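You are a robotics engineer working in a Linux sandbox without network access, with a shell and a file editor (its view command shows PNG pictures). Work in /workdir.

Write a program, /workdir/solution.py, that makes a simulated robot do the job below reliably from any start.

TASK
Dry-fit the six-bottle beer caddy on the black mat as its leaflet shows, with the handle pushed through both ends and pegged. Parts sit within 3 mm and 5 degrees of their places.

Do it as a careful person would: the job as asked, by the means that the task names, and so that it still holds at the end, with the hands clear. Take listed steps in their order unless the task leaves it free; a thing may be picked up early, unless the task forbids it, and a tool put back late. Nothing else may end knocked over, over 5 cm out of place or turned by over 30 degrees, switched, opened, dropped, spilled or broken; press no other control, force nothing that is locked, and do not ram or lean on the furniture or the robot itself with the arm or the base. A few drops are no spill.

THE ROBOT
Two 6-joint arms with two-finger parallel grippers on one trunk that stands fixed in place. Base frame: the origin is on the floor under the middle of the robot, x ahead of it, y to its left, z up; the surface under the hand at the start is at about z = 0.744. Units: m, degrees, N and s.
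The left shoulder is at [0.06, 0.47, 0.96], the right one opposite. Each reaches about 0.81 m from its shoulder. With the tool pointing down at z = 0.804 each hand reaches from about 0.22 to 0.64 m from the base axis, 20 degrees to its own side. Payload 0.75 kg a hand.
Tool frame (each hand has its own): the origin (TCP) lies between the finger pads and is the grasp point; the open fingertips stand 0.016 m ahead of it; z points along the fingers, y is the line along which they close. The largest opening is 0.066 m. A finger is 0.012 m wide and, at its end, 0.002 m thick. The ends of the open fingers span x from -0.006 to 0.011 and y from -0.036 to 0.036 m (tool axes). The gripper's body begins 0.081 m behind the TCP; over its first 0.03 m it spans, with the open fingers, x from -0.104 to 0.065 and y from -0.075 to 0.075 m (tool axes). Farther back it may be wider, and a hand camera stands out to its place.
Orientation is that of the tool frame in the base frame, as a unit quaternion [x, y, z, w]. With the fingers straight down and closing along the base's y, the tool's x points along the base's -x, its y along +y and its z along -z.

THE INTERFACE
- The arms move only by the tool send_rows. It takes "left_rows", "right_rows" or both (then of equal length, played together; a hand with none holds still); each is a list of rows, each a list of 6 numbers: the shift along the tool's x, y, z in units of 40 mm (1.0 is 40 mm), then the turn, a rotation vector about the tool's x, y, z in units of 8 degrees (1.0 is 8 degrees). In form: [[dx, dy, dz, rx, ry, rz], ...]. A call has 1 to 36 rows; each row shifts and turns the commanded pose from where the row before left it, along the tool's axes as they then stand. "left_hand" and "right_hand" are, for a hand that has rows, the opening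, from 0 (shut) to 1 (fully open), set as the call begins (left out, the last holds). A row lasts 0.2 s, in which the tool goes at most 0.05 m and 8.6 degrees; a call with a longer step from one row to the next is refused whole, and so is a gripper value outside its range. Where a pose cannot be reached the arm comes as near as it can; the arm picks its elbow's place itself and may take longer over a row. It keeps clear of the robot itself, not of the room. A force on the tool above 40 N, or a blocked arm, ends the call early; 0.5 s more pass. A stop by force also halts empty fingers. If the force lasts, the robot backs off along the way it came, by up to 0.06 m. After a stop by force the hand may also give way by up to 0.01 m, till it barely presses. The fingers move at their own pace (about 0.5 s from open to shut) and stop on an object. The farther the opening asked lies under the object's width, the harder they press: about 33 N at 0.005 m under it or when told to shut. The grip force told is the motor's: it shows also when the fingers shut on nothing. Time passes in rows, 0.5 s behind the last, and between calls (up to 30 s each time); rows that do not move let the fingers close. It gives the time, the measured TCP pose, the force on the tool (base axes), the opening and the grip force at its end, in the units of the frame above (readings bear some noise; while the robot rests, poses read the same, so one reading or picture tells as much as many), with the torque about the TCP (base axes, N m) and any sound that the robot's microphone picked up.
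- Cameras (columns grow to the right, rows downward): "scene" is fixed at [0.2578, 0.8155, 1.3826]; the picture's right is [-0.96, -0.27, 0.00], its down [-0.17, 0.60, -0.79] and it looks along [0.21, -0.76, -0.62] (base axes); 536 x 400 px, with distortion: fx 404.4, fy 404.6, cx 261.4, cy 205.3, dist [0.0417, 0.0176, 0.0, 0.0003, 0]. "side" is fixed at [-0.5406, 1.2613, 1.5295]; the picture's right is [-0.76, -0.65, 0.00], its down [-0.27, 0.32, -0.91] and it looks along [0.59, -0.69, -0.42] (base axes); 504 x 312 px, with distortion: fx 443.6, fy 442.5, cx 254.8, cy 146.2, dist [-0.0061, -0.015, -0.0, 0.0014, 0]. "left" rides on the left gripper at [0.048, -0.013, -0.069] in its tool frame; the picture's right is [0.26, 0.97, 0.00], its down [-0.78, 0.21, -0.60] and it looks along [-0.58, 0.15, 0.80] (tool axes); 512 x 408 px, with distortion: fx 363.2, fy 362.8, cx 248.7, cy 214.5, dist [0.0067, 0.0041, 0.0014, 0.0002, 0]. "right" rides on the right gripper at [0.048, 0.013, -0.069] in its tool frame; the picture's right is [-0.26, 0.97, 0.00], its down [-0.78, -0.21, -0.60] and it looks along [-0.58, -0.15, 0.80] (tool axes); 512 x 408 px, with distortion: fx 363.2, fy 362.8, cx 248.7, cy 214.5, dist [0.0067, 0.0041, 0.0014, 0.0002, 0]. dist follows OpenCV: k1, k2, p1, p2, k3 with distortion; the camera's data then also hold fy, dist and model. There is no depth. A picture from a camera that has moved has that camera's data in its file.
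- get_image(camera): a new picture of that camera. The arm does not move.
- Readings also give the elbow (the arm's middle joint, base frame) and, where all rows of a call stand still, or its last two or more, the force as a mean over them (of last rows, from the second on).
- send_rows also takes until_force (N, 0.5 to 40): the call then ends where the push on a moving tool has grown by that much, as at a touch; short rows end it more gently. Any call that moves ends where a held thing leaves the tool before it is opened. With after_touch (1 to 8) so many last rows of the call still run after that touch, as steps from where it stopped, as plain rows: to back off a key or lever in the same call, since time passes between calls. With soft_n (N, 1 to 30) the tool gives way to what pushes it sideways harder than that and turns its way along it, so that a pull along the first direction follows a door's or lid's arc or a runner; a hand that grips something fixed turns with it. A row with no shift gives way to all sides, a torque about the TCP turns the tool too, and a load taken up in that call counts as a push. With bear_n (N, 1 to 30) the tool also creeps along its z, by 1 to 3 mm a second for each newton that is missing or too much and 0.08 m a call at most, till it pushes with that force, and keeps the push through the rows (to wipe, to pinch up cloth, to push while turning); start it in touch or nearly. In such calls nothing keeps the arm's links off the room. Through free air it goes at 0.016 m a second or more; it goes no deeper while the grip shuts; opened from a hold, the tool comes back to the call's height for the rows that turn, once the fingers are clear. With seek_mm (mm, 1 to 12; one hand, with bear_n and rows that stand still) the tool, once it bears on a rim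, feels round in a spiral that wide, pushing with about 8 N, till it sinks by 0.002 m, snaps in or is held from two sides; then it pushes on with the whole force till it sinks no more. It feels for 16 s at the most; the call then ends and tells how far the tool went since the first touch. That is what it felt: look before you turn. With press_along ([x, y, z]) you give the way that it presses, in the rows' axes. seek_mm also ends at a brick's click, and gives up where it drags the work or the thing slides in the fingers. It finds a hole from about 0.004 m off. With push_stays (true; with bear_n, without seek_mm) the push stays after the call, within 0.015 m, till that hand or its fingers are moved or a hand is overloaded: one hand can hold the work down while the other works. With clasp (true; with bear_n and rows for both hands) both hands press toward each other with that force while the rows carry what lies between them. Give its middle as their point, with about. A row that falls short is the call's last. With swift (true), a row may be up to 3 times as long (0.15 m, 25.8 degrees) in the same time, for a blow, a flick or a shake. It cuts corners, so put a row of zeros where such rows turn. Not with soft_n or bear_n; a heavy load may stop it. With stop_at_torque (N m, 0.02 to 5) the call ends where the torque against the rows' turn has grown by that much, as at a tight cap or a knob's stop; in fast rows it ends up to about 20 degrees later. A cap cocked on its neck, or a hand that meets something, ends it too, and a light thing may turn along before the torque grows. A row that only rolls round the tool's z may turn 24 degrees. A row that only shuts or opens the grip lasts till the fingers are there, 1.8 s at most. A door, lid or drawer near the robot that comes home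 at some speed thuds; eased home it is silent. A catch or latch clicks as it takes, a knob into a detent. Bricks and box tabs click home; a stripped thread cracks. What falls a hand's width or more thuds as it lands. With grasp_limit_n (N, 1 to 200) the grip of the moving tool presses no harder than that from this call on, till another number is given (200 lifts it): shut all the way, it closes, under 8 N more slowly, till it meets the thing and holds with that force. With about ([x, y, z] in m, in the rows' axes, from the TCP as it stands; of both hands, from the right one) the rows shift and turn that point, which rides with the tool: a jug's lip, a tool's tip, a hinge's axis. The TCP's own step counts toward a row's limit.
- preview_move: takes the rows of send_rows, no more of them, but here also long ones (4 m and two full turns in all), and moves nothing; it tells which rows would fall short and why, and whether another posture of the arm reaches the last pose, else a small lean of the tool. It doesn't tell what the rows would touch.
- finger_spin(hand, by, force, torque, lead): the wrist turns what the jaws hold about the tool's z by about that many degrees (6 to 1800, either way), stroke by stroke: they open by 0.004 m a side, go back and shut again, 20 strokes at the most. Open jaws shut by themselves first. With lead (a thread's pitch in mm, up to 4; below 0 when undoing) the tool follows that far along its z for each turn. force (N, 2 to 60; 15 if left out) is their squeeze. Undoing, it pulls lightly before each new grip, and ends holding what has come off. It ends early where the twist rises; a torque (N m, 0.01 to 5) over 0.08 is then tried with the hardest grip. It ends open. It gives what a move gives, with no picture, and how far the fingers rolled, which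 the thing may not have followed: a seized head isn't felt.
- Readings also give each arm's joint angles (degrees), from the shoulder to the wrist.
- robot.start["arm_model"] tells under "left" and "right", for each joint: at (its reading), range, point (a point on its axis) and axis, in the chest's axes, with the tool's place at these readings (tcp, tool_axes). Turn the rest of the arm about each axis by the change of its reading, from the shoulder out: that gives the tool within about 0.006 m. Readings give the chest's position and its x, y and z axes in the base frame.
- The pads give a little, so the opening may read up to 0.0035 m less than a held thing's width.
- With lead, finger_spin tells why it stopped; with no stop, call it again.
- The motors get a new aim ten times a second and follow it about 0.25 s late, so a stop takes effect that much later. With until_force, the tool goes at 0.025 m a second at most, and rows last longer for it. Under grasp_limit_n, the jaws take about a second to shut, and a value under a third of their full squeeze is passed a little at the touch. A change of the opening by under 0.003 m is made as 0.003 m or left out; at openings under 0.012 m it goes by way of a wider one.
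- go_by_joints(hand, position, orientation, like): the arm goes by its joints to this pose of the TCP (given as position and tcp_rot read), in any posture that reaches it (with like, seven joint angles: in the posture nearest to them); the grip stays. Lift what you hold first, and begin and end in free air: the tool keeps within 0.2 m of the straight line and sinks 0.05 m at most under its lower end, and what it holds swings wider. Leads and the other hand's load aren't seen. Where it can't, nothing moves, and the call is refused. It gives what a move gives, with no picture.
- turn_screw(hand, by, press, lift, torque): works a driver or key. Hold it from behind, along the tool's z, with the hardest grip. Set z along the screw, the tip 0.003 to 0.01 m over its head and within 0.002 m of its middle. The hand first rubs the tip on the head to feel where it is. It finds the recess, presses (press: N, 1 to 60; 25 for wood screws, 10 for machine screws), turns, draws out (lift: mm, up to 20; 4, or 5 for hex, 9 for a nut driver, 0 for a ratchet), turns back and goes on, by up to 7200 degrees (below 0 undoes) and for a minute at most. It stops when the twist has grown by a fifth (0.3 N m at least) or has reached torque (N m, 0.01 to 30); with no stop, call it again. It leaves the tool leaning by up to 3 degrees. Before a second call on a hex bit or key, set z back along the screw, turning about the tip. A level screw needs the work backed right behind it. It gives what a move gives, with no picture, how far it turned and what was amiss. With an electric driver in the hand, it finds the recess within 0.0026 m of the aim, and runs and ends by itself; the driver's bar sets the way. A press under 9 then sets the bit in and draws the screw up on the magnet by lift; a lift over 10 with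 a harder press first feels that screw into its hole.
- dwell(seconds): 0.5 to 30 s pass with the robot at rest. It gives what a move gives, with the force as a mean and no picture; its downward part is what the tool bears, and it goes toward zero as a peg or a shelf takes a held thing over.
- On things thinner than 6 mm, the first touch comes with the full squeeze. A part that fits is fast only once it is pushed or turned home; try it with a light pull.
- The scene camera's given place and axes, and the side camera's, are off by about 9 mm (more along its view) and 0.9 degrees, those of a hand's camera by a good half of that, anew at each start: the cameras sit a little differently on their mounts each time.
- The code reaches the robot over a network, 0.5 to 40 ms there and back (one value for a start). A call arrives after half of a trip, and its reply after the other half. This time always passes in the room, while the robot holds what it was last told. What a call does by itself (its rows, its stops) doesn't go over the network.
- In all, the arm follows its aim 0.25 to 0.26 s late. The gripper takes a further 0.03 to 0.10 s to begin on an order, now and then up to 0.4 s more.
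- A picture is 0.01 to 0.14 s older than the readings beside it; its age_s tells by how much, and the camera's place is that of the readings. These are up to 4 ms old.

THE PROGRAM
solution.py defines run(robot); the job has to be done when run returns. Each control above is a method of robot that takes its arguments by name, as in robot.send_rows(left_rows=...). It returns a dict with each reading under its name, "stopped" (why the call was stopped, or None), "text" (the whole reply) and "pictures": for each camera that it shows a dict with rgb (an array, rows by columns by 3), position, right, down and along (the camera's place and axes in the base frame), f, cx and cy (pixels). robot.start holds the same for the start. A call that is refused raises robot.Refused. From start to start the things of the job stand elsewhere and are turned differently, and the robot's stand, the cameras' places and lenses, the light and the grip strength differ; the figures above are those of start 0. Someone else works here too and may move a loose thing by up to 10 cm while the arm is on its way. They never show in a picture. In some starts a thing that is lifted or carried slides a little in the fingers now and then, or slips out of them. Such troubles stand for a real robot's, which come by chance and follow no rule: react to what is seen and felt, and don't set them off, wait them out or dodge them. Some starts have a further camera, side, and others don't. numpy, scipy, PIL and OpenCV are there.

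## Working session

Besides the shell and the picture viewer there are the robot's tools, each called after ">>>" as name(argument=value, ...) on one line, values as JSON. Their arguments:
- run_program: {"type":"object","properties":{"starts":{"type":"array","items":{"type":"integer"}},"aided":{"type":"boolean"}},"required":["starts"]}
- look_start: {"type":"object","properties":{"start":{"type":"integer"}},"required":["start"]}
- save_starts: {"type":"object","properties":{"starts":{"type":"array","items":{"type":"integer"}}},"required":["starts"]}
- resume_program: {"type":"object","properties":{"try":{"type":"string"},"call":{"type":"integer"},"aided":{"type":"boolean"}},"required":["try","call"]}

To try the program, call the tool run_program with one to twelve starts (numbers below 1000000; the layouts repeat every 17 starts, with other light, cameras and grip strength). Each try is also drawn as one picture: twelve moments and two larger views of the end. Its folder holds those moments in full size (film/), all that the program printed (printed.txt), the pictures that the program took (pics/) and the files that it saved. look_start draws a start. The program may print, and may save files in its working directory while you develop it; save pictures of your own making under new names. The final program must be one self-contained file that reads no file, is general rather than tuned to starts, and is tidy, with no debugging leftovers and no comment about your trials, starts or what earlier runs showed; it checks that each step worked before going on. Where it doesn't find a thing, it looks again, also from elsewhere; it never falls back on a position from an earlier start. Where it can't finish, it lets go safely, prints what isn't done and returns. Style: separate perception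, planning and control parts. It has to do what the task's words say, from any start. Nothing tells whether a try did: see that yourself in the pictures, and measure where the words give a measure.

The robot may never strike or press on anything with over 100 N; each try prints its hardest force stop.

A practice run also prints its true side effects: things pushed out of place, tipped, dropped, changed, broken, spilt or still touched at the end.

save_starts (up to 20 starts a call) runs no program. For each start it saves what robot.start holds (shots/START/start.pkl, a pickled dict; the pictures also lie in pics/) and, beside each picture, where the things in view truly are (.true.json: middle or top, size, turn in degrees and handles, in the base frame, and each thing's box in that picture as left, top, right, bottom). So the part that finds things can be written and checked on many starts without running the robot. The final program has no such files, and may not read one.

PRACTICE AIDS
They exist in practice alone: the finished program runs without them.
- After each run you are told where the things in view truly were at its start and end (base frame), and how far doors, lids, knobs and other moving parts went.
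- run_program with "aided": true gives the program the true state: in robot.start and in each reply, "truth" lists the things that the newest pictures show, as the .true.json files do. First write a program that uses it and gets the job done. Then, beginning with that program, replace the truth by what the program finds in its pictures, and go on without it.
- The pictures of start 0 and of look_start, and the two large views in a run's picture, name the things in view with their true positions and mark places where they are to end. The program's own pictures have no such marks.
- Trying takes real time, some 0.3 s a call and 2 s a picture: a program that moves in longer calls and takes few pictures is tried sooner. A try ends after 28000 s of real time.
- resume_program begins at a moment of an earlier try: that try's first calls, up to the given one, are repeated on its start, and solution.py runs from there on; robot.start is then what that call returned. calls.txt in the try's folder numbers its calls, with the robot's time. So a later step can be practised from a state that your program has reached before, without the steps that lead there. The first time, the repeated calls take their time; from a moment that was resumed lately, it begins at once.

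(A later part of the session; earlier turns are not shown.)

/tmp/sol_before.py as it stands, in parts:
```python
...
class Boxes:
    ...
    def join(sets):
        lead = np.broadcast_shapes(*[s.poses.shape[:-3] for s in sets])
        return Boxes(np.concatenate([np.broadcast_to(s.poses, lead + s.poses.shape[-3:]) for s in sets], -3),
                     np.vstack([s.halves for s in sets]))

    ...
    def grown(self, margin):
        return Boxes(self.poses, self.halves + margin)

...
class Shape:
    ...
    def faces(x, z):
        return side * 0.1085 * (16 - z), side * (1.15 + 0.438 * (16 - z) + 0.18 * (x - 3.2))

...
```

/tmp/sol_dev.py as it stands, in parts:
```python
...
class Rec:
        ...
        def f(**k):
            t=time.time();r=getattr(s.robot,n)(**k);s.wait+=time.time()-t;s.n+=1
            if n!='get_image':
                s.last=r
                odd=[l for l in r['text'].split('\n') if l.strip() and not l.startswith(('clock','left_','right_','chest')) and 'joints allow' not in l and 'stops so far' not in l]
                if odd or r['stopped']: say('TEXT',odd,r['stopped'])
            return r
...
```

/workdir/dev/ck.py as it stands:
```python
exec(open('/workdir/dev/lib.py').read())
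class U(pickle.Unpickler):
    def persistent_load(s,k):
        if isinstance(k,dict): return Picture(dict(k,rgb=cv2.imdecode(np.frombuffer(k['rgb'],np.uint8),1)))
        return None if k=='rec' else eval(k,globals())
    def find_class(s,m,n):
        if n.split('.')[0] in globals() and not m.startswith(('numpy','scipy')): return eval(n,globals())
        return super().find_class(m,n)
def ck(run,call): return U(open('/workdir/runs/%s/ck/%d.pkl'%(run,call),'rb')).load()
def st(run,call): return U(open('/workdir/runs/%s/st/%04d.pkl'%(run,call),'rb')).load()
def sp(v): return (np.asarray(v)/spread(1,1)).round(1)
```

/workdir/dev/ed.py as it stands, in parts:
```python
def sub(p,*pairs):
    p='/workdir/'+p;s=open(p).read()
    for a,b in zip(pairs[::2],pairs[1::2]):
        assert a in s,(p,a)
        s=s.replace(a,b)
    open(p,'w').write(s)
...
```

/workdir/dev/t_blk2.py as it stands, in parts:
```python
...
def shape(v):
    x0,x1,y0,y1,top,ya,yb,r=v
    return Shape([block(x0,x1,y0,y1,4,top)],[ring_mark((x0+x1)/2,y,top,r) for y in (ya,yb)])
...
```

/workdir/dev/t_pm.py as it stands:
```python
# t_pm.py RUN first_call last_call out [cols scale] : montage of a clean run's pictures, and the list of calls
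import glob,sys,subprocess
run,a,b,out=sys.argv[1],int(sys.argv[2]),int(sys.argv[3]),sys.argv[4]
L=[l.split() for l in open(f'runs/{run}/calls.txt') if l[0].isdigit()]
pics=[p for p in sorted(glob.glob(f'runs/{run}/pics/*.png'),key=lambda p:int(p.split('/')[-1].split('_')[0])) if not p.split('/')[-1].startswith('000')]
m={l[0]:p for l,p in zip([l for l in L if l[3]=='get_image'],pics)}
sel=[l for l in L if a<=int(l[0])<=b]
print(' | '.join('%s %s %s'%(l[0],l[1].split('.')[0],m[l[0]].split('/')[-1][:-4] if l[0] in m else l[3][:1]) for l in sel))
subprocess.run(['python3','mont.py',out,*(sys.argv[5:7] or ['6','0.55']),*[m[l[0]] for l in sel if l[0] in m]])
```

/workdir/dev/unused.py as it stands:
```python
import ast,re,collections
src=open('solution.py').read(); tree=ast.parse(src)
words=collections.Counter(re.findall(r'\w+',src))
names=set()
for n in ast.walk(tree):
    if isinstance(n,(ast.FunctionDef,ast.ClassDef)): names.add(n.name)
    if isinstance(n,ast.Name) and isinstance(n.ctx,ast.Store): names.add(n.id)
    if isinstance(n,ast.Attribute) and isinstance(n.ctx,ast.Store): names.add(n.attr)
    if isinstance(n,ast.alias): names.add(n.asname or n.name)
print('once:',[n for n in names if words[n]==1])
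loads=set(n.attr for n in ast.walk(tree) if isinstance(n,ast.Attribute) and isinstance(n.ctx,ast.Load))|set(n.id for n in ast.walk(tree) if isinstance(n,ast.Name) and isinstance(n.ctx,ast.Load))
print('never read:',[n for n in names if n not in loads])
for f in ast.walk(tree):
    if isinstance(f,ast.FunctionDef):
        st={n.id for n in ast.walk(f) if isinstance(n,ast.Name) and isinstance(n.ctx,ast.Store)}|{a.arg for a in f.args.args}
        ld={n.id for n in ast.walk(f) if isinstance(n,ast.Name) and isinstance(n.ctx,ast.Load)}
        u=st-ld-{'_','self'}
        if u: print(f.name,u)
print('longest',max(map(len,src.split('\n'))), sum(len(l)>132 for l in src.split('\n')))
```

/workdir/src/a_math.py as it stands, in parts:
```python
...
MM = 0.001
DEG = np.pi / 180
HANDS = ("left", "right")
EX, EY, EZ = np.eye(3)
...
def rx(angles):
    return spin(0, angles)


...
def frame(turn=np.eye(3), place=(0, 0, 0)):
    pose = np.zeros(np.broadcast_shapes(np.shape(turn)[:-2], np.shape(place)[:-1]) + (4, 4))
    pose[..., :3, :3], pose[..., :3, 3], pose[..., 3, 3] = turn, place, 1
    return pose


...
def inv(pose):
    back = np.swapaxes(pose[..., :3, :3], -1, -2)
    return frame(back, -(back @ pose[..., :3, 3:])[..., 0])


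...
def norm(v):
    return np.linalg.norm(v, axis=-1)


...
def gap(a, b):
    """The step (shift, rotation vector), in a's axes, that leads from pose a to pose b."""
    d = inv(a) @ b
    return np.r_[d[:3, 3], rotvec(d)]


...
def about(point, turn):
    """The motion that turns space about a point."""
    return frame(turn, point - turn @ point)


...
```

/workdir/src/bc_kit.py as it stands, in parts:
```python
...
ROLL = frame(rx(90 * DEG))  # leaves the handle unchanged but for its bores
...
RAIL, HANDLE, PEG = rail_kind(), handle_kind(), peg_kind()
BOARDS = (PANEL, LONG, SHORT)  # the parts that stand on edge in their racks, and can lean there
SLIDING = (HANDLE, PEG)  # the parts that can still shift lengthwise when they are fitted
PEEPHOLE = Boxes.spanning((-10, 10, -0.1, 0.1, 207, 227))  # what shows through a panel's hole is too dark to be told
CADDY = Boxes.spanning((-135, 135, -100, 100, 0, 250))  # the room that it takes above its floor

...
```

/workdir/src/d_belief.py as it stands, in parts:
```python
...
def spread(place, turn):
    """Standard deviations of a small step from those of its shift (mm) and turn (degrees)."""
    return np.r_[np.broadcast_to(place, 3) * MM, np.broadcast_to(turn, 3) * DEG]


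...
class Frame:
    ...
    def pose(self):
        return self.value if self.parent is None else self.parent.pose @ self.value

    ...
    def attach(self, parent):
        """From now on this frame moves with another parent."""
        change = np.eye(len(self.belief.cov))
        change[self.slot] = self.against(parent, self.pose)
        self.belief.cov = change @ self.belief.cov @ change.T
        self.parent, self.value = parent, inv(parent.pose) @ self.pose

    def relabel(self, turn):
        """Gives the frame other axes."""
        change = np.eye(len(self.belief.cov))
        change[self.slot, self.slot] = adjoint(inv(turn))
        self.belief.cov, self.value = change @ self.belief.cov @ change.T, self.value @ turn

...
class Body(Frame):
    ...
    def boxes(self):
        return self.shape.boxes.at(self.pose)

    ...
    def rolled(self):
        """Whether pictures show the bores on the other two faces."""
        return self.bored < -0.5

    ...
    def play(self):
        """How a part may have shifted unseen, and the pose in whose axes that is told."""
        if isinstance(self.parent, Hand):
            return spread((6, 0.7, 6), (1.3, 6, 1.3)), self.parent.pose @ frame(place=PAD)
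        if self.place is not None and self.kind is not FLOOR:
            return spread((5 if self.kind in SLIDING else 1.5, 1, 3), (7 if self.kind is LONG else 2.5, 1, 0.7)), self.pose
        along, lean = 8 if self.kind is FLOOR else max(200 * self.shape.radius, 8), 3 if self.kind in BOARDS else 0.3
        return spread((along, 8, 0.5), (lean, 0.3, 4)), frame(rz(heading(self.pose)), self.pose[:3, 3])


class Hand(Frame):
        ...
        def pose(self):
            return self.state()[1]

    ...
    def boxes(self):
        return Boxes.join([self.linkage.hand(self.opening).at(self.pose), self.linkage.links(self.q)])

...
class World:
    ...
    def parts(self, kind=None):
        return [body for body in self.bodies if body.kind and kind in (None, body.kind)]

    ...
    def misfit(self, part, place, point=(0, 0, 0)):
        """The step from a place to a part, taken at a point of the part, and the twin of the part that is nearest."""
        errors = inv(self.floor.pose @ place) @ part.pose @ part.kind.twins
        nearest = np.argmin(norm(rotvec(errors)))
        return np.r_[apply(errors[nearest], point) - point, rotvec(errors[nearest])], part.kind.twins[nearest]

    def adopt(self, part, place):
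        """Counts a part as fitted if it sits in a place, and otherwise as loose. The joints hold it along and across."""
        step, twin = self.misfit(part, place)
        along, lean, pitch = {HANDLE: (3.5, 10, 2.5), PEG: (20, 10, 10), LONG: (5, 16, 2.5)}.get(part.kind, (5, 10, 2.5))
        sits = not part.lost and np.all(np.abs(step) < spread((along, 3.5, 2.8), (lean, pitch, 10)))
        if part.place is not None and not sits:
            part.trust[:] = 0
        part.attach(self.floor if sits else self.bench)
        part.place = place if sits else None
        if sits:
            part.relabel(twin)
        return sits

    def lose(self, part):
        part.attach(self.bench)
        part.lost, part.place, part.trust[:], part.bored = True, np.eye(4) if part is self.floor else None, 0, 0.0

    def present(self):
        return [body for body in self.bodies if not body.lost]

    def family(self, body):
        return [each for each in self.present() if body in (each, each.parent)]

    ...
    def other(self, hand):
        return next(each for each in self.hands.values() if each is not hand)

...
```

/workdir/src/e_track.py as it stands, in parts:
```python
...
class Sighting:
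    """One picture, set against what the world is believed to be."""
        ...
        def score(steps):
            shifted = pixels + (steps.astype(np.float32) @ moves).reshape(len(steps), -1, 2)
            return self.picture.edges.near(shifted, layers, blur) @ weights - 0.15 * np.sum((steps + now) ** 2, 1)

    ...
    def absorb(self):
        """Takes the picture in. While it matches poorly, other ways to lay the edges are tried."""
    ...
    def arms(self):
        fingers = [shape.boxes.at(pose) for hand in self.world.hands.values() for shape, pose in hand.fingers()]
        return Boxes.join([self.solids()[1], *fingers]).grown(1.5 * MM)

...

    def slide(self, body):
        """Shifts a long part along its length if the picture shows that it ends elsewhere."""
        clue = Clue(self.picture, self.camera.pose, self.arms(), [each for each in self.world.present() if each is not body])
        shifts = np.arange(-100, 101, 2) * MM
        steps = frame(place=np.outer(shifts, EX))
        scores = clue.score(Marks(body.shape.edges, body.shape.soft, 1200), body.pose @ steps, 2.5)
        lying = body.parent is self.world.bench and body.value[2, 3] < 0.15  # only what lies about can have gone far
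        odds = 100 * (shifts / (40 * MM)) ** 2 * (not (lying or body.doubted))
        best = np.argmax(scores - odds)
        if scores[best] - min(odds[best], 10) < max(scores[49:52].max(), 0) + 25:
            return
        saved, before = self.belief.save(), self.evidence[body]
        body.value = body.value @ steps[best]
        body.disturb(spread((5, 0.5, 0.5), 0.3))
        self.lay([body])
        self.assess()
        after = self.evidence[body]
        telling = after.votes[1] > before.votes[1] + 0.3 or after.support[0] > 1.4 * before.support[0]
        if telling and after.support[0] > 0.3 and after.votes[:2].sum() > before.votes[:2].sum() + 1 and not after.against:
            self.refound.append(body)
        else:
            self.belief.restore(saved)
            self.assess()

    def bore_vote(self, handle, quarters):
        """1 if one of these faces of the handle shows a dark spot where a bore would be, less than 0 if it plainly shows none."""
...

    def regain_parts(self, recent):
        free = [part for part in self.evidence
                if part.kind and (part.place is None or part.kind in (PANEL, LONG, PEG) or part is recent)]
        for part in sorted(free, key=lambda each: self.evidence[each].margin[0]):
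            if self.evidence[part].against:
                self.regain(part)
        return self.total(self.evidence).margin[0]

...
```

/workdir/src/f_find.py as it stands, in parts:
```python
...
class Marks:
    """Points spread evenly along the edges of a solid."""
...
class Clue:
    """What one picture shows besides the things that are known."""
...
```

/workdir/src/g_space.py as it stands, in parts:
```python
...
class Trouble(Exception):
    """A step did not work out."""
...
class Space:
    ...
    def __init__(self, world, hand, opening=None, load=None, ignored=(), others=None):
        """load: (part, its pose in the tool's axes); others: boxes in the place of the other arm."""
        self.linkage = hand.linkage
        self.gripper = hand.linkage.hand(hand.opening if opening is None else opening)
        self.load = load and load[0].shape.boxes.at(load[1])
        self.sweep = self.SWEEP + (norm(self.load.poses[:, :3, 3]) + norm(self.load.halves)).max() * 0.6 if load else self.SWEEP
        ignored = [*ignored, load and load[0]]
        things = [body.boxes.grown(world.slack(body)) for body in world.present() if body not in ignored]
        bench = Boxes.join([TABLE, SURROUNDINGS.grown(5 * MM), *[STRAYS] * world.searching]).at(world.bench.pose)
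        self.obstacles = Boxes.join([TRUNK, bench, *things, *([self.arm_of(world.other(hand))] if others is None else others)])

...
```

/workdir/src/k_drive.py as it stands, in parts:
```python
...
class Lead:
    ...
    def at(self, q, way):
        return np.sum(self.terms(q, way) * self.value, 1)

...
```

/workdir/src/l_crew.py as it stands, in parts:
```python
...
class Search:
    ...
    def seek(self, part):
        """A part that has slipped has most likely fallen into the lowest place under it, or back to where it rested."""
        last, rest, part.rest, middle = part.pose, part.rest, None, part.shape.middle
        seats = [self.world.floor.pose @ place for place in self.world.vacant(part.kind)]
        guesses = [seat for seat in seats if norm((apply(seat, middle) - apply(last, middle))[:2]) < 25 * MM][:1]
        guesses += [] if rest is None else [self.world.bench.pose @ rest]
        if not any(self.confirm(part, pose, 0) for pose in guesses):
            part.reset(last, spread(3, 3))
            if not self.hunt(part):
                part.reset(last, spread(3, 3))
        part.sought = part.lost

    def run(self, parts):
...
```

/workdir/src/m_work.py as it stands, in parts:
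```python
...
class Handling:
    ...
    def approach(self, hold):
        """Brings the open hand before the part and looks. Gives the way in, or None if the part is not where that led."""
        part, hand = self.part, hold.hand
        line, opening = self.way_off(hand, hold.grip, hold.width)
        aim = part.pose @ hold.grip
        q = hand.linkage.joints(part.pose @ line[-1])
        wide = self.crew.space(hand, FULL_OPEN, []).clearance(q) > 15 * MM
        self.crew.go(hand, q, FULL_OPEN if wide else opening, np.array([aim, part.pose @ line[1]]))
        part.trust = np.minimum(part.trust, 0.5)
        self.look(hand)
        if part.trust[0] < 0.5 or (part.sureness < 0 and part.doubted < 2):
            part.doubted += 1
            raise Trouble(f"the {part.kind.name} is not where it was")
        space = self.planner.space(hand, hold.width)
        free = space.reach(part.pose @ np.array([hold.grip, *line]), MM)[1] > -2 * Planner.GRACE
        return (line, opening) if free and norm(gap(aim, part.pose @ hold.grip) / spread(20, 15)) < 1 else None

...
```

View /workdir/v/a.png

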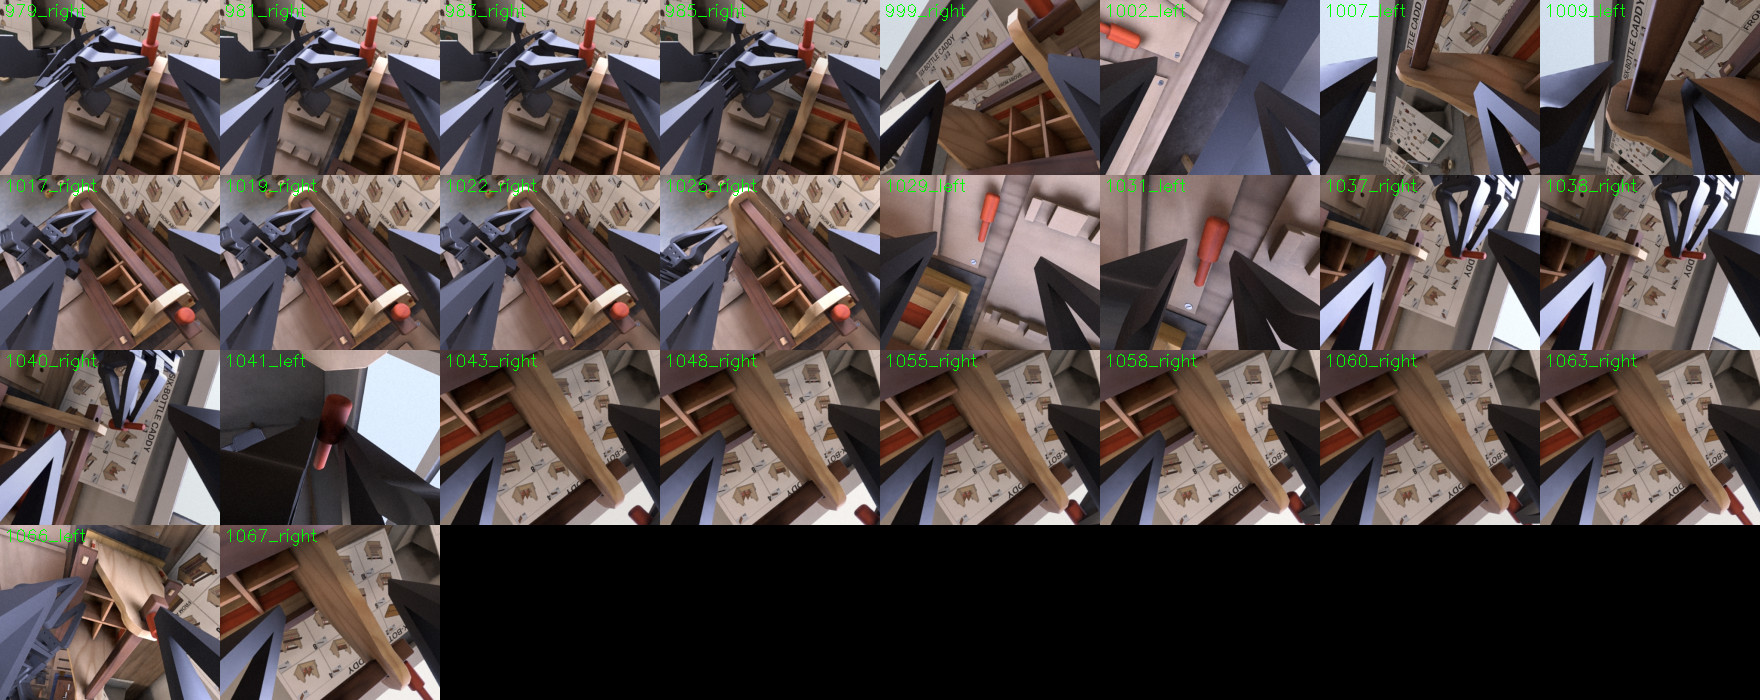

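```bash
cd /workdir; python3 dev/t_pm.py 072_start268 790 870 v/a.png 8 0.43; sed -n 1,148p src/e_track.py
```

```text
790 1427 850_left | 791 1429 s | 792 1429 852_left | 793 1431 s | 794 1431 854_left | 795 1432 s | 796 1434 s | 797 1435 857_left | 798 1446 s | 799 1448 s | 800 1449 g | 801 1454 s | 802 1454 862_right | 803 1457 s | 804 1457 864_right | 805 1465 s | 806 1465 867_right | 807 1465 868_right | 808 1465 869_left | 809 1474 s | 810 1474 871_right | 811 1476 s | 812 1476 873_left | 813 1481 s | 814 1490 s | 815 1496 s | 816 1496 877_right | 817 1499 g | 818 1500 s | 819 1500 880_right | 820 1501 881_right | 821 1503 s | 822 1503 883_right | 823 1504 884_left | 824 1508 s | 825 1508 886_right | 826 1509 s | 827 1510 s | 828 1511 s | 829 1511 890_right | 830 1519 s | 831 1520 s | 832 1520 893_right | 833 1522 s | 834 1523 s | 835 1523 896_right | 836 1524 s | 837 1524 898_right | 838 1526 s | 839 1526 900_right | 840 1528 s | 841 1528 902_right | 842 1529 s | 843 1530 s | 844 1533 s | 845 1534 s | 846 1534 907_right | 847 1537 s | 848 1537 909_right | 849 1539 s | 850 1539 911_right | 851 1539 912_left | 852 1541 s | 853 1542 s | 854 1543 s | 855 1543 s | 856 1544 918_right | 857 1545 s | 858 1546 s | 859 1547 s | 860 1548 s | 861 1556 s | 862 1556 s | 863 1557 925_right | 864 1558 s | 865 1560 s | 866 1560 928_right | 867 1561 s | 868 1561 930_right | 869 1563 s | 870 1563 932_right


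# ---------------------------------------------------------------- perception: matching edges

class Evidence:
    """How much edge (pixels) of a body a picture should show, and which share of it is there beyond chance.

    Both are given for all edges, and then for those that tell the body's place along each of its axes."""

    def __init__(self, amount=np.zeros(4), found=np.zeros(4)):
        self.amount, self.found = amount, found
        self.support = found / np.maximum(amount, 1e-6)

    def __add__(self, other):
        return Evidence(self.amount + other.amount, self.found + other.found)

    @property
    def margin(self):
        return self.found - 0.25 * self.amount

    @property
    def votes(self):
        """What it adds to the trust in the body."""
        return np.r_[self.margin[0] / 30, (self.found[1:] - 0.15 * self.amount[1:]) / 10]

    @property
    def against(self):
        return self.votes.min() < -0.4


class Sighting:
    """One picture, set against what the world is believed to be."""

    def __init__(self, world, name, picture):
        self.world, self.belief, self.picture, self.name = world, world.belief, picture, name
        self.camera = world.cameras[name]
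        self.rng = np.random.default_rng(0)
        self.play = {body: self.belief.cov[body.slot, body.slot].copy() for body in world.bodies}
        self.evidence, self.refound = {}, []

    def solids(self):
        """What can be seen: (frame, shape, pose) of the bodies and the fingers, and the boxes of the arms."""
        solids = [(body, body.shape, body.pose) for body in self.world.present()]
        screens = [PEEPHOLE.at(body.pose) for body in self.world.present() if body.kind is PANEL]
        for hand in self.world.hands.values():
            solids += [(hand, shape, pose) for shape, pose in hand.fingers()]
            if hand is not self.camera.parent:
                screens.append(hand.boxes())
            else:
                screens += [roots.at(hand.pose @ shift(y=side * hand.opening / 2)) for side, roots in FINGER_ROOTS.items()]
        return solids, Boxes.join(screens)

    def stretches(self, frames, firm=None, spacing=12, margin=3):
        """The visible edges of some frames, with how each error moves their pixels.

        Firm edges are those that the body's own play leaves in place; firm=None takes all."""
        lens, picture, eye = self.camera.lens, self.picture, self.camera.pose
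        picture.set_lens(lens.value)
        solids, screens = self.solids()
        wanted = [k for k, solid in enumerate(solids) if solid[0] in frames]
        seen = Stretches(picture, eye, [solid[1:] for solid in solids], wanted, screens, spacing, margin)
        pull = picture.flow(local(eye, seen.point)) @ eye[:3, :3].T
        pull = np.concatenate([pull, np.cross(seen.point[:, None], pull)], 2)
        flow, own = np.zeros((len(pull), 2, len(self.belief.cov))), self.camera.motion()
        still, axis = np.ones(len(pull), bool), np.ones((len(pull), 4))
        for k in np.unique(seen.owner):
            body, mine = solids[k][0], seen.owner == k
            flow[mine] = pull[mine] @ (body.motion() - own)
            rows = np.einsum("ni,nij->nj", seen.normal[mine], pull[mine]) @ adjoint(body.pose)
            axis[mine, 1:] = unit(rows[:, :3]) ** 2
            if body in self.play and body.root is not body:
                still[mine] = np.sum(rows @ self.play[body] * rows, 1) < 2.0 ** 2
        flow[:, :, lens.slot] = np.dstack([seen.pixel - picture.centre, np.tile(np.eye(2), (len(pull), 1, 1))])
        seen.add(flow=flow, rows=np.einsum("ni,nij->nj", seen.normal, flow), firm=still, axis=axis,
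                 plainness=np.array([solid[1].plainness for solid in solids])[seen.owner],
                 edge=seen.edge + 1000 * seen.owner, owner=np.array([frames.index(solids[k][0]) for k in seen.owner], int))
        if firm is not None:
            seen.keep(still == firm)
        return seen

    def worth(self, seen, trust=1.0):
        """The weight of each stretch: those of one edge share its bias."""
        trust = trust * np.minimum(seen.length / 10, 1) * np.where(seen.crowded(), 0.15, 1)
        _, edge = np.unique(seen.edge, return_inverse=True)
        scale = self.picture.focal[0] / norm(seen.point - self.camera.pose[:3, 3])
        bias = (0.3 if self.name in HANDS else 1.5) ** 2 + (0.2 * MM * scale) ** 2
        return trust / (0.4 ** 2 + bias * np.bincount(edge, trust)[edge] / 2)

    def search(self, frames, firm, start, blur):
        """The correction that lays the edges best on those of the picture; None if there is no need to search."""
        seen = self.stretches(frames, None if firm else firm, spacing=20, margin=-25 if blur > 3 else 0)
        seen.keep(self.rng.permutation(len(seen))[:260])
        leading = seen.firm | (not firm)
        if leading.sum() < 2:
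            return None
        used = np.flatnonzero(np.any(seen.flow != 0, (0, 1)))
        values, vectors = np.linalg.eigh(self.belief.cov[np.ix_(used, used)])
        whiten = vectors[:, values > 1e-14] / np.sqrt(values[values > 1e-14])
        root = self.belief.cov[:, used] @ whiten
        moves, across = seen.flow.reshape(-1, len(root)) @ root, seen.rows[leading] @ root
        squares, modes = np.linalg.eigh(2 * across.T @ across / len(across))
        count = min(np.sum(squares > 1.0), 7)
        if count == 0:
            return None
        sizes, modes = np.sqrt(squares[-count:]), modes.T[-count:]
        now, moves = modes @ whiten.T @ start[used], (modes @ moves.T).astype(np.float32)
        layers = self.picture.edges.layers(seen.normal)
        weights, pixels = (seen.length / np.where(leading, 20, 30)).astype(np.float32), seen.pixel.astype(np.float32)

        def score(steps):
            shifted = pixels + (steps.astype(np.float32) @ moves).reshape(len(steps), -1, 2)
            return self.picture.edges.near(shifted, layers, blur) @ weights - 0.15 * np.sum((steps + now) ** 2, 1)

        width = np.ones(count) * 1.3 if blur > 3 else np.minimum(1.2, 3 / sizes)
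        number = int(np.clip(150 * np.prod(np.maximum(width * sizes / blur, 1)), 600, 20000))
        steps = self.rng.normal(size=(number, count)) * width * self.rng.uniform(0.3, 1.2, (number, 1))
        for jitter in (1.2, 0.8, 0.5, 0.3):
            best = steps[np.argsort(-score(steps))[:50]]
            noise = self.rng.normal(size=(1000, count)) * np.minimum(jitter * blur / sizes, 0.4)
            steps = np.vstack([best, np.repeat(best, 20, 0) + noise])
        return start + root @ (steps[np.argmax(score(steps))] @ modes)

    def solve(self, seen, start, sigma):
        """The correction that fits the stretches to the steps that lie about sigma from them."""
        likely = seen.strength * np.exp(-0.5 * ((seen.offset - seen.moved[:, None]) / sigma) ** 2)
        total = likely.sum(1)
        misses = np.sum(likely * seen.offset, 1) / np.maximum(total, 1e-9)
        seen.add(weight=self.worth(seen, total / (total + 0.08)) / max(sigma, 1) ** 2)
        used, _, gain = self.belief.gain(seen.rows, seen.weight)
        step = gain @ (seen.rows[:, used].T @ (seen.weight * (misses + seen.rows @ start)))
        seen.add(moved=seen.rows @ (step - start))
        return step

    def probe(self, frames, firm=None):
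        """The stretches, with the colour steps that lie across them."""
        seen = self.stretches(frames, firm)
        offset, strength = self.picture.steps(seen.pixel, seen.normal, seen.length, 8)
        seen.add(offset=offset, strength=strength, moved=np.zeros(len(seen)),
                 plainness=seen.plainness * np.where(self.picture.burnt(seen.pixel, seen.normal), 0.2, 1))
        return seen

    @staticmethod
    def weigh(seen, count):
        """The evidence for each of the frames."""
        near = np.abs(seen.offset - seen.moved[:, None])
        hit = np.max(seen.strength * np.exp(-0.5 * (near / 1.0) ** 2), 1, initial=0)
        chance = np.sum(seen.strength * ((near > 2.5) & (near < 8)), 1) * 0.2
        amounts = [seen.axis.T * seen.length * (seen.owner == k) for k in range(count)]
```

View /workdir/v/a.png

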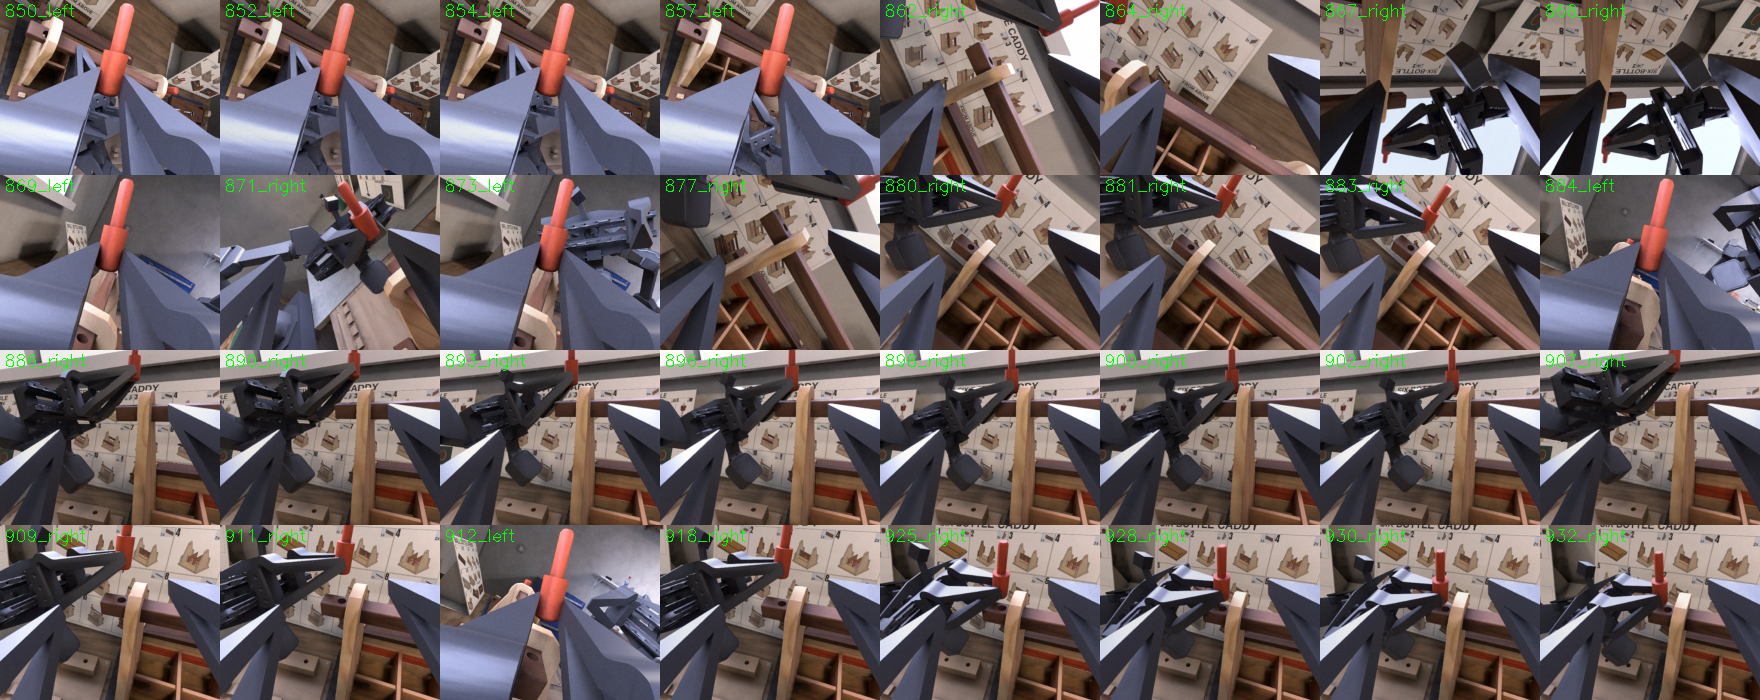

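```bash
cd /workdir; grep -n "bored\|rolled\|ROLL" src/*.py dev/trace.py | cut -c1-170; cat dev/t_x.py | head -30; ls runs/067_start241/st | wc -l
```

```text
src/bc_kit.py:8:ROLL = frame(rx(90 * DEG))  # leaves the handle unchanged but for its bores
src/d_belief.py:131:    bored = 0.0  # for the handle: how far pictures have borne out which of its faces have the bores
src/d_belief.py:160:    def rolled(self):
src/d_belief.py:162:        return self.bored < -0.5
src/d_belief.py:335:        part.lost, part.place, part.trust[:], part.bored = True, np.eye(4) if part is self.floor else None, 0, 0.0
src/e_track.py:325:                body.bored = np.clip(body.bored + self.bore_vote(body, (0, 2)) - self.bore_vote(body, (1, 3)), -2, 2)
src/i_grip.py:156:        twins = [*self.kind.twins[:4], *(self.kind.twins @ ROLL if self.kind is HANDLE else [])]
src/m_work.py:213:        if self.part.rolled:
src/m_work.py:384:            elif part.rolled and self.held:
src/m_work.py:395:            if self.part.rolled:
src/m_work.py:396:                self.part.relabel(ROLL)
src/m_work.py:397:                self.part.bored *= -1
import sys
exec(open('/workdir/dev/ck.py').read())
run=sys.argv[1]
for call in map(int,sys.argv[3:]):
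    w,name,pic,recent=st(run,call)
    s=Sighting(w,name,pic);s.absorb();s.review(recent)
    for b,e in s.evidence.items():
        if b.kind and sys.argv[2] in b.kind.name and e.amount[0]>50: print(call,name,b.kind.name,e.amount.round(),e.support.round(2),e.votes.round(1),b in s.refound)
265
```

```bash
cd /workdir; python3 - <<'EOF'
exec(open('dev/ed.py').read())
sub('src/bc_kit.py',"ROLL = frame(rx(90 * DEG))  # leaves the handle unchanged but for its bores\n",
"ROLL = frame(rx(90 * DEG))  # leaves the handle unchanged but for its bores\nUPEND = about(12.5 * MM * EZ, rx(np.pi))  # leaves a peg unchanged but for its pin\n",
"SLIDING = (HANDLE, PEG)  # the parts that can still shift lengthwise when they are fitted\n",
"SLIDING = (HANDLE, PEG)  # the parts that can still shift lengthwise when they are fitted\nLOOKALIKES = {HANDLE: ROLL, PEG: UPEND}  # the turns that are easily overlooked\n")
sub('src/d_belief.py',"    bored = 0.0  # for the handle: how far pictures have borne out which of its faces have the bores\n",
"    sense = 0.0  # how far pictures have borne out which faces of the handle have the bores, or which end of a peg the pin\n"
"    lodging = None  # its pose in the floor's axes, while it is missed and may still stick out of a hole\n",
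'''    def rolled(self):
        """Whether pictures show the bores on the other two faces."""
        return self.bored < -0.5
''','''    def mistaken(self):
        """Whether pictures show the bores on the other two faces, or the pin at the other end."""
        return self.sense < -0.5

    @property
    def aloft(self):
        """Whether a loose part hangs in the caddy, rather than lies about."""
        return self.place is None and not isinstance(self.parent, Hand) and self.value[2, 3] > 0.15
''',
"""        along, lean = 8 if""","""        if self.kind is HANDLE and self.aloft:
            return spread((15, 3, 3), (1, 4, 4)), self.pose
        along, lean = 8 if""",
"sits = not part.lost and np.all(","sits = not (part.lost or part.mistaken) and np.all(",
"""        part.attach(self.bench)
        part.lost, part.place, part.trust[:], part.bored =""","""        if part.kind is HANDLE and np.all(np.abs(self.misfit(part, *HANDLE.places)[0]) < spread((270, 40, 40), 15)):
            part.lodging = inv(self.floor.pose) @ part.pose
        part.attach(self.bench)
        part.lost, part.place, part.trust[:], part.sense =""",
'''    def family(self, body):''','''    def suspected(self):
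        """The room in which a part that is missed may still be, and must not be struck."""
        return [part.shape.boxes.grown(np.array([50, 12, 12]) * MM).at(self.floor.pose @ part.lodging)
                for part in self.parts() if part.lodging is not None]

    def family(self, body):''')
sub('src/g_space.py',"if body not in ignored]\n","if body not in ignored] + world.suspected()\n")
sub('src/e_track.py',
"""        clue = Clue(self.picture, self.camera.pose, self.arms(), [each for each in self.world.present() if each is not body])
        shifts = np.arange(-100, 101, 2) * MM
        steps = frame(place=np.outer(shifts, EX))
        scores = clue.score(""","""        shifts = np.arange(-100, 101, 2) * MM
        steps = frame(place=np.outer(shifts, EX))
        scores = self.clue(body).score(""",
"""        lying = body.parent is self.world.bench and body.value[2, 3] < 0.15  #""","""        lying = body.parent is self.world.bench and not body.aloft  #""",
'''    def slide(self, body):''','''    def clue(self, body):
        """What the picture shows besides all other bodies."""
        return Clue(self.picture, self.camera.pose, self.arms(), [each for each in self.world.present() if each is not body])

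    def slide(self, body):''',
'''    def regain_parts(self, recent):''','''    def pin_vote(self, peg):
        """Up to 1 if the picture shows the pin at the end of the head where it is thought to be, down to -1 if at the other."""
        marks, poses = Marks(peg.shape.edges, peg.shape.soft, 1200), np.array([peg.pose, peg.pose @ UPEND])
        here, there = self.clue(peg).score(marks, poses, 2.5, True)
        return np.clip((here - there) / 40, -1, 1)

    def regain_parts(self, recent):''',
"""                body.bored = np.clip(body.bored + self.bore_vote(body, (0, 2)) - self.bore_vote(body, (1, 3)), -2, 2)
""","""                body.sense = np.clip(body.sense + self.bore_vote(body, (0, 2)) - self.bore_vote(body, (1, 3)), -2, 2)
            if body.kind is PEG and body is recent and self.evidence[body].support[0] > 0.2:
                body.sense = np.clip(body.sense + self.pin_vote(body), -2, 2)
""")
sub('src/m_work.py',"""        if self.part.rolled:
            raise Trouble("the handle's bores face sideways")""","""        if self.part.mistaken:
            raise Trouble(f"the {self.part.kind.name} is held the wrong way round")""",
"elif part.rolled and self.held","elif part.mistaken and self.held",
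"""            if self.part.rolled:
                self.part.relabel(ROLL)
                self.part.bored *= -1
""","""            if self.part.mistaken:
                self.part.relabel(LOOKALIKES[self.part.kind])
                self.part.sense *= -1
""",
"""        return (line, opening) if free and norm(gap(aim, part.pose @ hold.grip) / spread(20, 15)) < 1 else None""",
"""        near = norm(gap(aim, part.pose @ hold.grip) / spread(20, 15)) < 1
        return (line, opening) if free and near and not part.mistaken else None""")
sub('src/l_crew.py',
'''        """A part that has slipped has most likely fallen into the lowest place under it, or back to where it rested."""''',
'''        """A part is most likely still in its hole, or has fallen into the lowest place under it or back to where it rested."""''',
"""        guesses = [seat for seat in seats if norm(""","""        guesses = [] if part.lodging is None else [self.world.floor.pose @ part.lodging] * 2
        guesses += [seat for seat in seats if norm(""",
"""        part.sought = part.lost
""","""        part.sought, part.lodging = part.lost, part.lodging if part.lost else None
""")
EOF
python3 build.py && cat dev/ck.py | head -30
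cat > dev/t_pin.py <<'EOF'
import sys,glob
exec(open('/workdir/dev/ck.py').read())
for run in sys.argv[1:]:
    out=[]
    for call in sorted(int(f.split('/')[-1].split('.')[0].split('_')[0]) for f in glob.glob(f'/workdir/runs/{run}/st/*')):
        if 60<call<540: continue
        w,name,pic,recent=st(run,call)
        if name not in HANDS or getattr(recent,'kind',None) is not PEG or recent.lost: continue
        s=Sighting(w,name,pic);s.absorb();s.regain_parts(recent)
        if s.evidence[recent].support[0]<=0.2: continue
        a,b=s.clue(recent).score(Marks(recent.shape.edges,recent.shape.soft,1200),np.array([recent.pose,recent.pose@UPEND]),2.5,True)
        out.append('%d%s:%.0f'%(call,'H' if isinstance(recent.parent,Hand) else 'F' if recent.place is not None else 'L',a-b))
    print(run,' '.join(out),flush=True)
EOF
(timeout 280 python3 dev/t_pin.py 067_start241 067_start242 067_start243 067_start245 > /tmp/a.txt 2>&1 &  timeout 280 python3 dev/t_pin.py 067_start246 067_start247 067_start248 067_start249 > /tmp/b.txt 2>&1; wait); cat /tmp/a.txt /tmp/b.txt
```

```text
3606 lines
exec(open('/workdir/dev/lib.py').read())
class U(pickle.Unpickler):
    def persistent_load(s,k):
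        if isinstance(k,dict): return Picture(dict(k,rgb=cv2.imdecode(np.frombuffer(k['rgb'],np.uint8),1)))
        return None if k=='rec' else eval(k,globals())
    def find_class(s,m,n):
        if n.split('.')[0] in globals() and not m.startswith(('numpy','scipy')): return eval(n,globals())
        return super().find_class(m,n)
def ck(run,call): return U(open('/workdir/runs/%s/ck/%d.pkl'%(run,call),'rb')).load()
def st(run,call): return U(open('/workdir/runs/%s/st/%04d.pkl'%(run,call),'rb')).load()
def sp(v): return (np.asarray(v)/spread(1,1)).round(1)
067_start241 781L:89 783L:66 794L:131 796L:235 802H:55 804H:50 805H:216 807H:33 812H:34 815H:1 818H:15 820H:19 823F:35 825L:122 827L:258 836H:98 838H:71 839H:324 841H:35 846H:48 850H:17 853H:118 855H:121 856H:330 861H:110 868H:83 871H:47 873H:54 876F:92
067_start242 632L:136 634L:283 647L:124 649L:288 655H:82 657H:34 658H:260 660H:22 663H:21 666H:2 668H:2 671F:78 673L:88 675L:76 682H:108 684H:48 685H:278 690H:55 697H:46 700H:54 702H:60 705F:124
067_start243 695L:155 697L:321 709L:127 711L:262 718H:72 720H:23 721H:247 728H:42 731H:23 733H:21 736F:58 738L:163 740L:306 747H:97 749H:76 750H:306 755H:91 762H:38 765H:42 767H:44 769H:43 771H:42 773H:39 775H:44 777H:41 782H:117 784H:78 785H:277 788H:105 795H:71 798H:44 800H:28 803F:46
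067_start245 574L:-8 576L:78 589L:142 591L:258 598H:165 600H:96 601H:189 607H:109 610H:107 612H:95 615F:148 618L:73 620L:145 628H:132 630H:74 631H:171 637H:66 640H:56 642H:49 645F:86
067_start246 645L:65 647L:63 656H:32 658H:73 666H:75 668H:37 669H:261 674H:27 677H:18 679H:15 682F:61 686L:239 693H:52 695H:118 696H:144 701H:144 707H:66 710H:44 712H:42 715F:63
067_start247 629L:134 631L:264 639H:126 641H:79 642H:83 647H:81 650H:92 653H:64 655H:34 658F:129 662L:234 669H:50 670H:58 672H:58 673H:128 678H:50 681H:52 684H:57 687H:48 689H:49 692F:82 695F:65
067_start248 622L:138 624L:225 635L:122 637L:262 644H:149 646H:104 647H:111 652H:104 655H:86 658H:67 660H:53 663F:135 665L:146 667L:244 675H:0 676H:0 678H:0 679H:273 682H:12 687H:32 690H:42 693H:44 695H:296 703H:3 704H:3 705H:290 707H:28 708H:274 710H:47 715H:54 720H:60 726H:42 734F:56 737F:115
067_start249 616L:145 618L:150 620L:95 625L:133 627L:113 633H:80 635H:106 645H:104 647H:101 648H:230 651H:141 654H:121 656H:110 659F:107 661L:102 663L:244 671H:0 672H:0 673H:133 675H:51 676H:135 679H:53 684H:49 699F:64 702F:35
```

```bash
cd /workdir && ls && ls dev && cat build.py && wc -l src/* && python3 dev/unused.py | tail -5; awk 'length>130' solution.py | wc -l
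```

```text
build.py
dev
grid.py
mont.py
pics
runs
shots
sol_dev_028.py
sol_dev_033.py
sol_dev_035.py
sol_dev_037.py
sol_dev_040.py
solution.py
src
src_bak_ctx10
src_bak_ctx11
src_bak_ctx12
src_bak_ctx13
src_bak_ctx14
src_bak_ctx15
src_bak_ctx16
src_bak_ctx17
src_bak_ctx19
src_bak_ctx20
src_bak_ctx21
src_bak_ctx6
src_bak_ctx7
src_bak_ctx8
src_bak_ctx9
start0
up.py
v
an2.py
an2b.py
an3.py
an4.py
an5.py
an6.py
an7.py
an8.py
an9.py
ba.py
ba2.pkl
ba2.py
ba2_1.0.pkl
ba2_1.8.pkl
ba2g.py
ba3.pkl
ba3.py
bafix.pkl
bafix.py
base0.py
cams4.pkl
cfg
ck.py
doubts.py
ed.py
ex1.py
ex2.py
ex3.py
ex4.py
ex5.py
ex6.py
ex7.py
ex_drop.py
exp_ik.py
fcams.pkl
fcams2.pkl
fing.py
fing2.py
fing3.py
fing4.py
fing5.py
fing6.py
fpar.pkl
hand0.py
inj1.py
inj2.py
inj3.py
k.sh
kin.py
lg.sh
lib.py
params.py
rect.py
rect0.py
red.py
s.sh
strokes.py
t1.py
t10.py
t2.py
t3.py
t4.py
t5.py
t6.py
t7.py
t8.py
t9.py
t_along.py
t_att.py
t_blk.py
t_blk2.py
t_dead.py
t_drift.py
t_far.py
t_find2.py
t_h2.py
t_h3.py
t_ik.py
t_ik2.py
t_j.py
t_lean.py
t_long.py
t_mat.py
t_mem.py
t_need.py
t_ov.py
t_peg.py
t_pin.py
t_plan.py
t_pm.py
t_pose.py
t_racks.py
t_reg.py
t_rem.py
t_roll0.py
t_roll1.py
t_roll2.py
t_seq.py
t_settle.py
t_short.py
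t_sl.py
t_sl2.py
t_slat.py
t_slide.py
t_slide2.py
t_slide3.py
t_sunk.py
t_tip.py
t_wedge.py
t_x.py
t_y.py
trace.py
unused.py
zoom.py
# build.py [dev files...] -> solution.py
import sys,glob
src=''.join(open(f).read().rstrip('\n')+'\n' for f in sorted(glob.glob('src/*.py')))
if __name__=='__main__':
    for f in sys.argv[1:]: src+='\n\n'+open(f).read()
    open('solution.py','w').write(src);print(len(src.splitlines()),'lines')
   130 src/a_math.py
   236 src/b_shape.py
   119 src/bb_robot.py
   139 src/bc_kit.py
   198 src/c_view.py
   380 src/d_belief.py
   340 src/e_track.py
   208 src/f_find.py
   158 src/g_space.py
   287 src/h_fit.py
   318 src/i_grip.py
   137 src/j_look.py
   183 src/k_drive.py
   174 src/l_crew.py
   410 src/m_work.py
   189 src/n_job.py
  3606 total
once: ['__add__', '__len__']
never read: ['_', '__add__', '__len__']
longest 130 0
0
```

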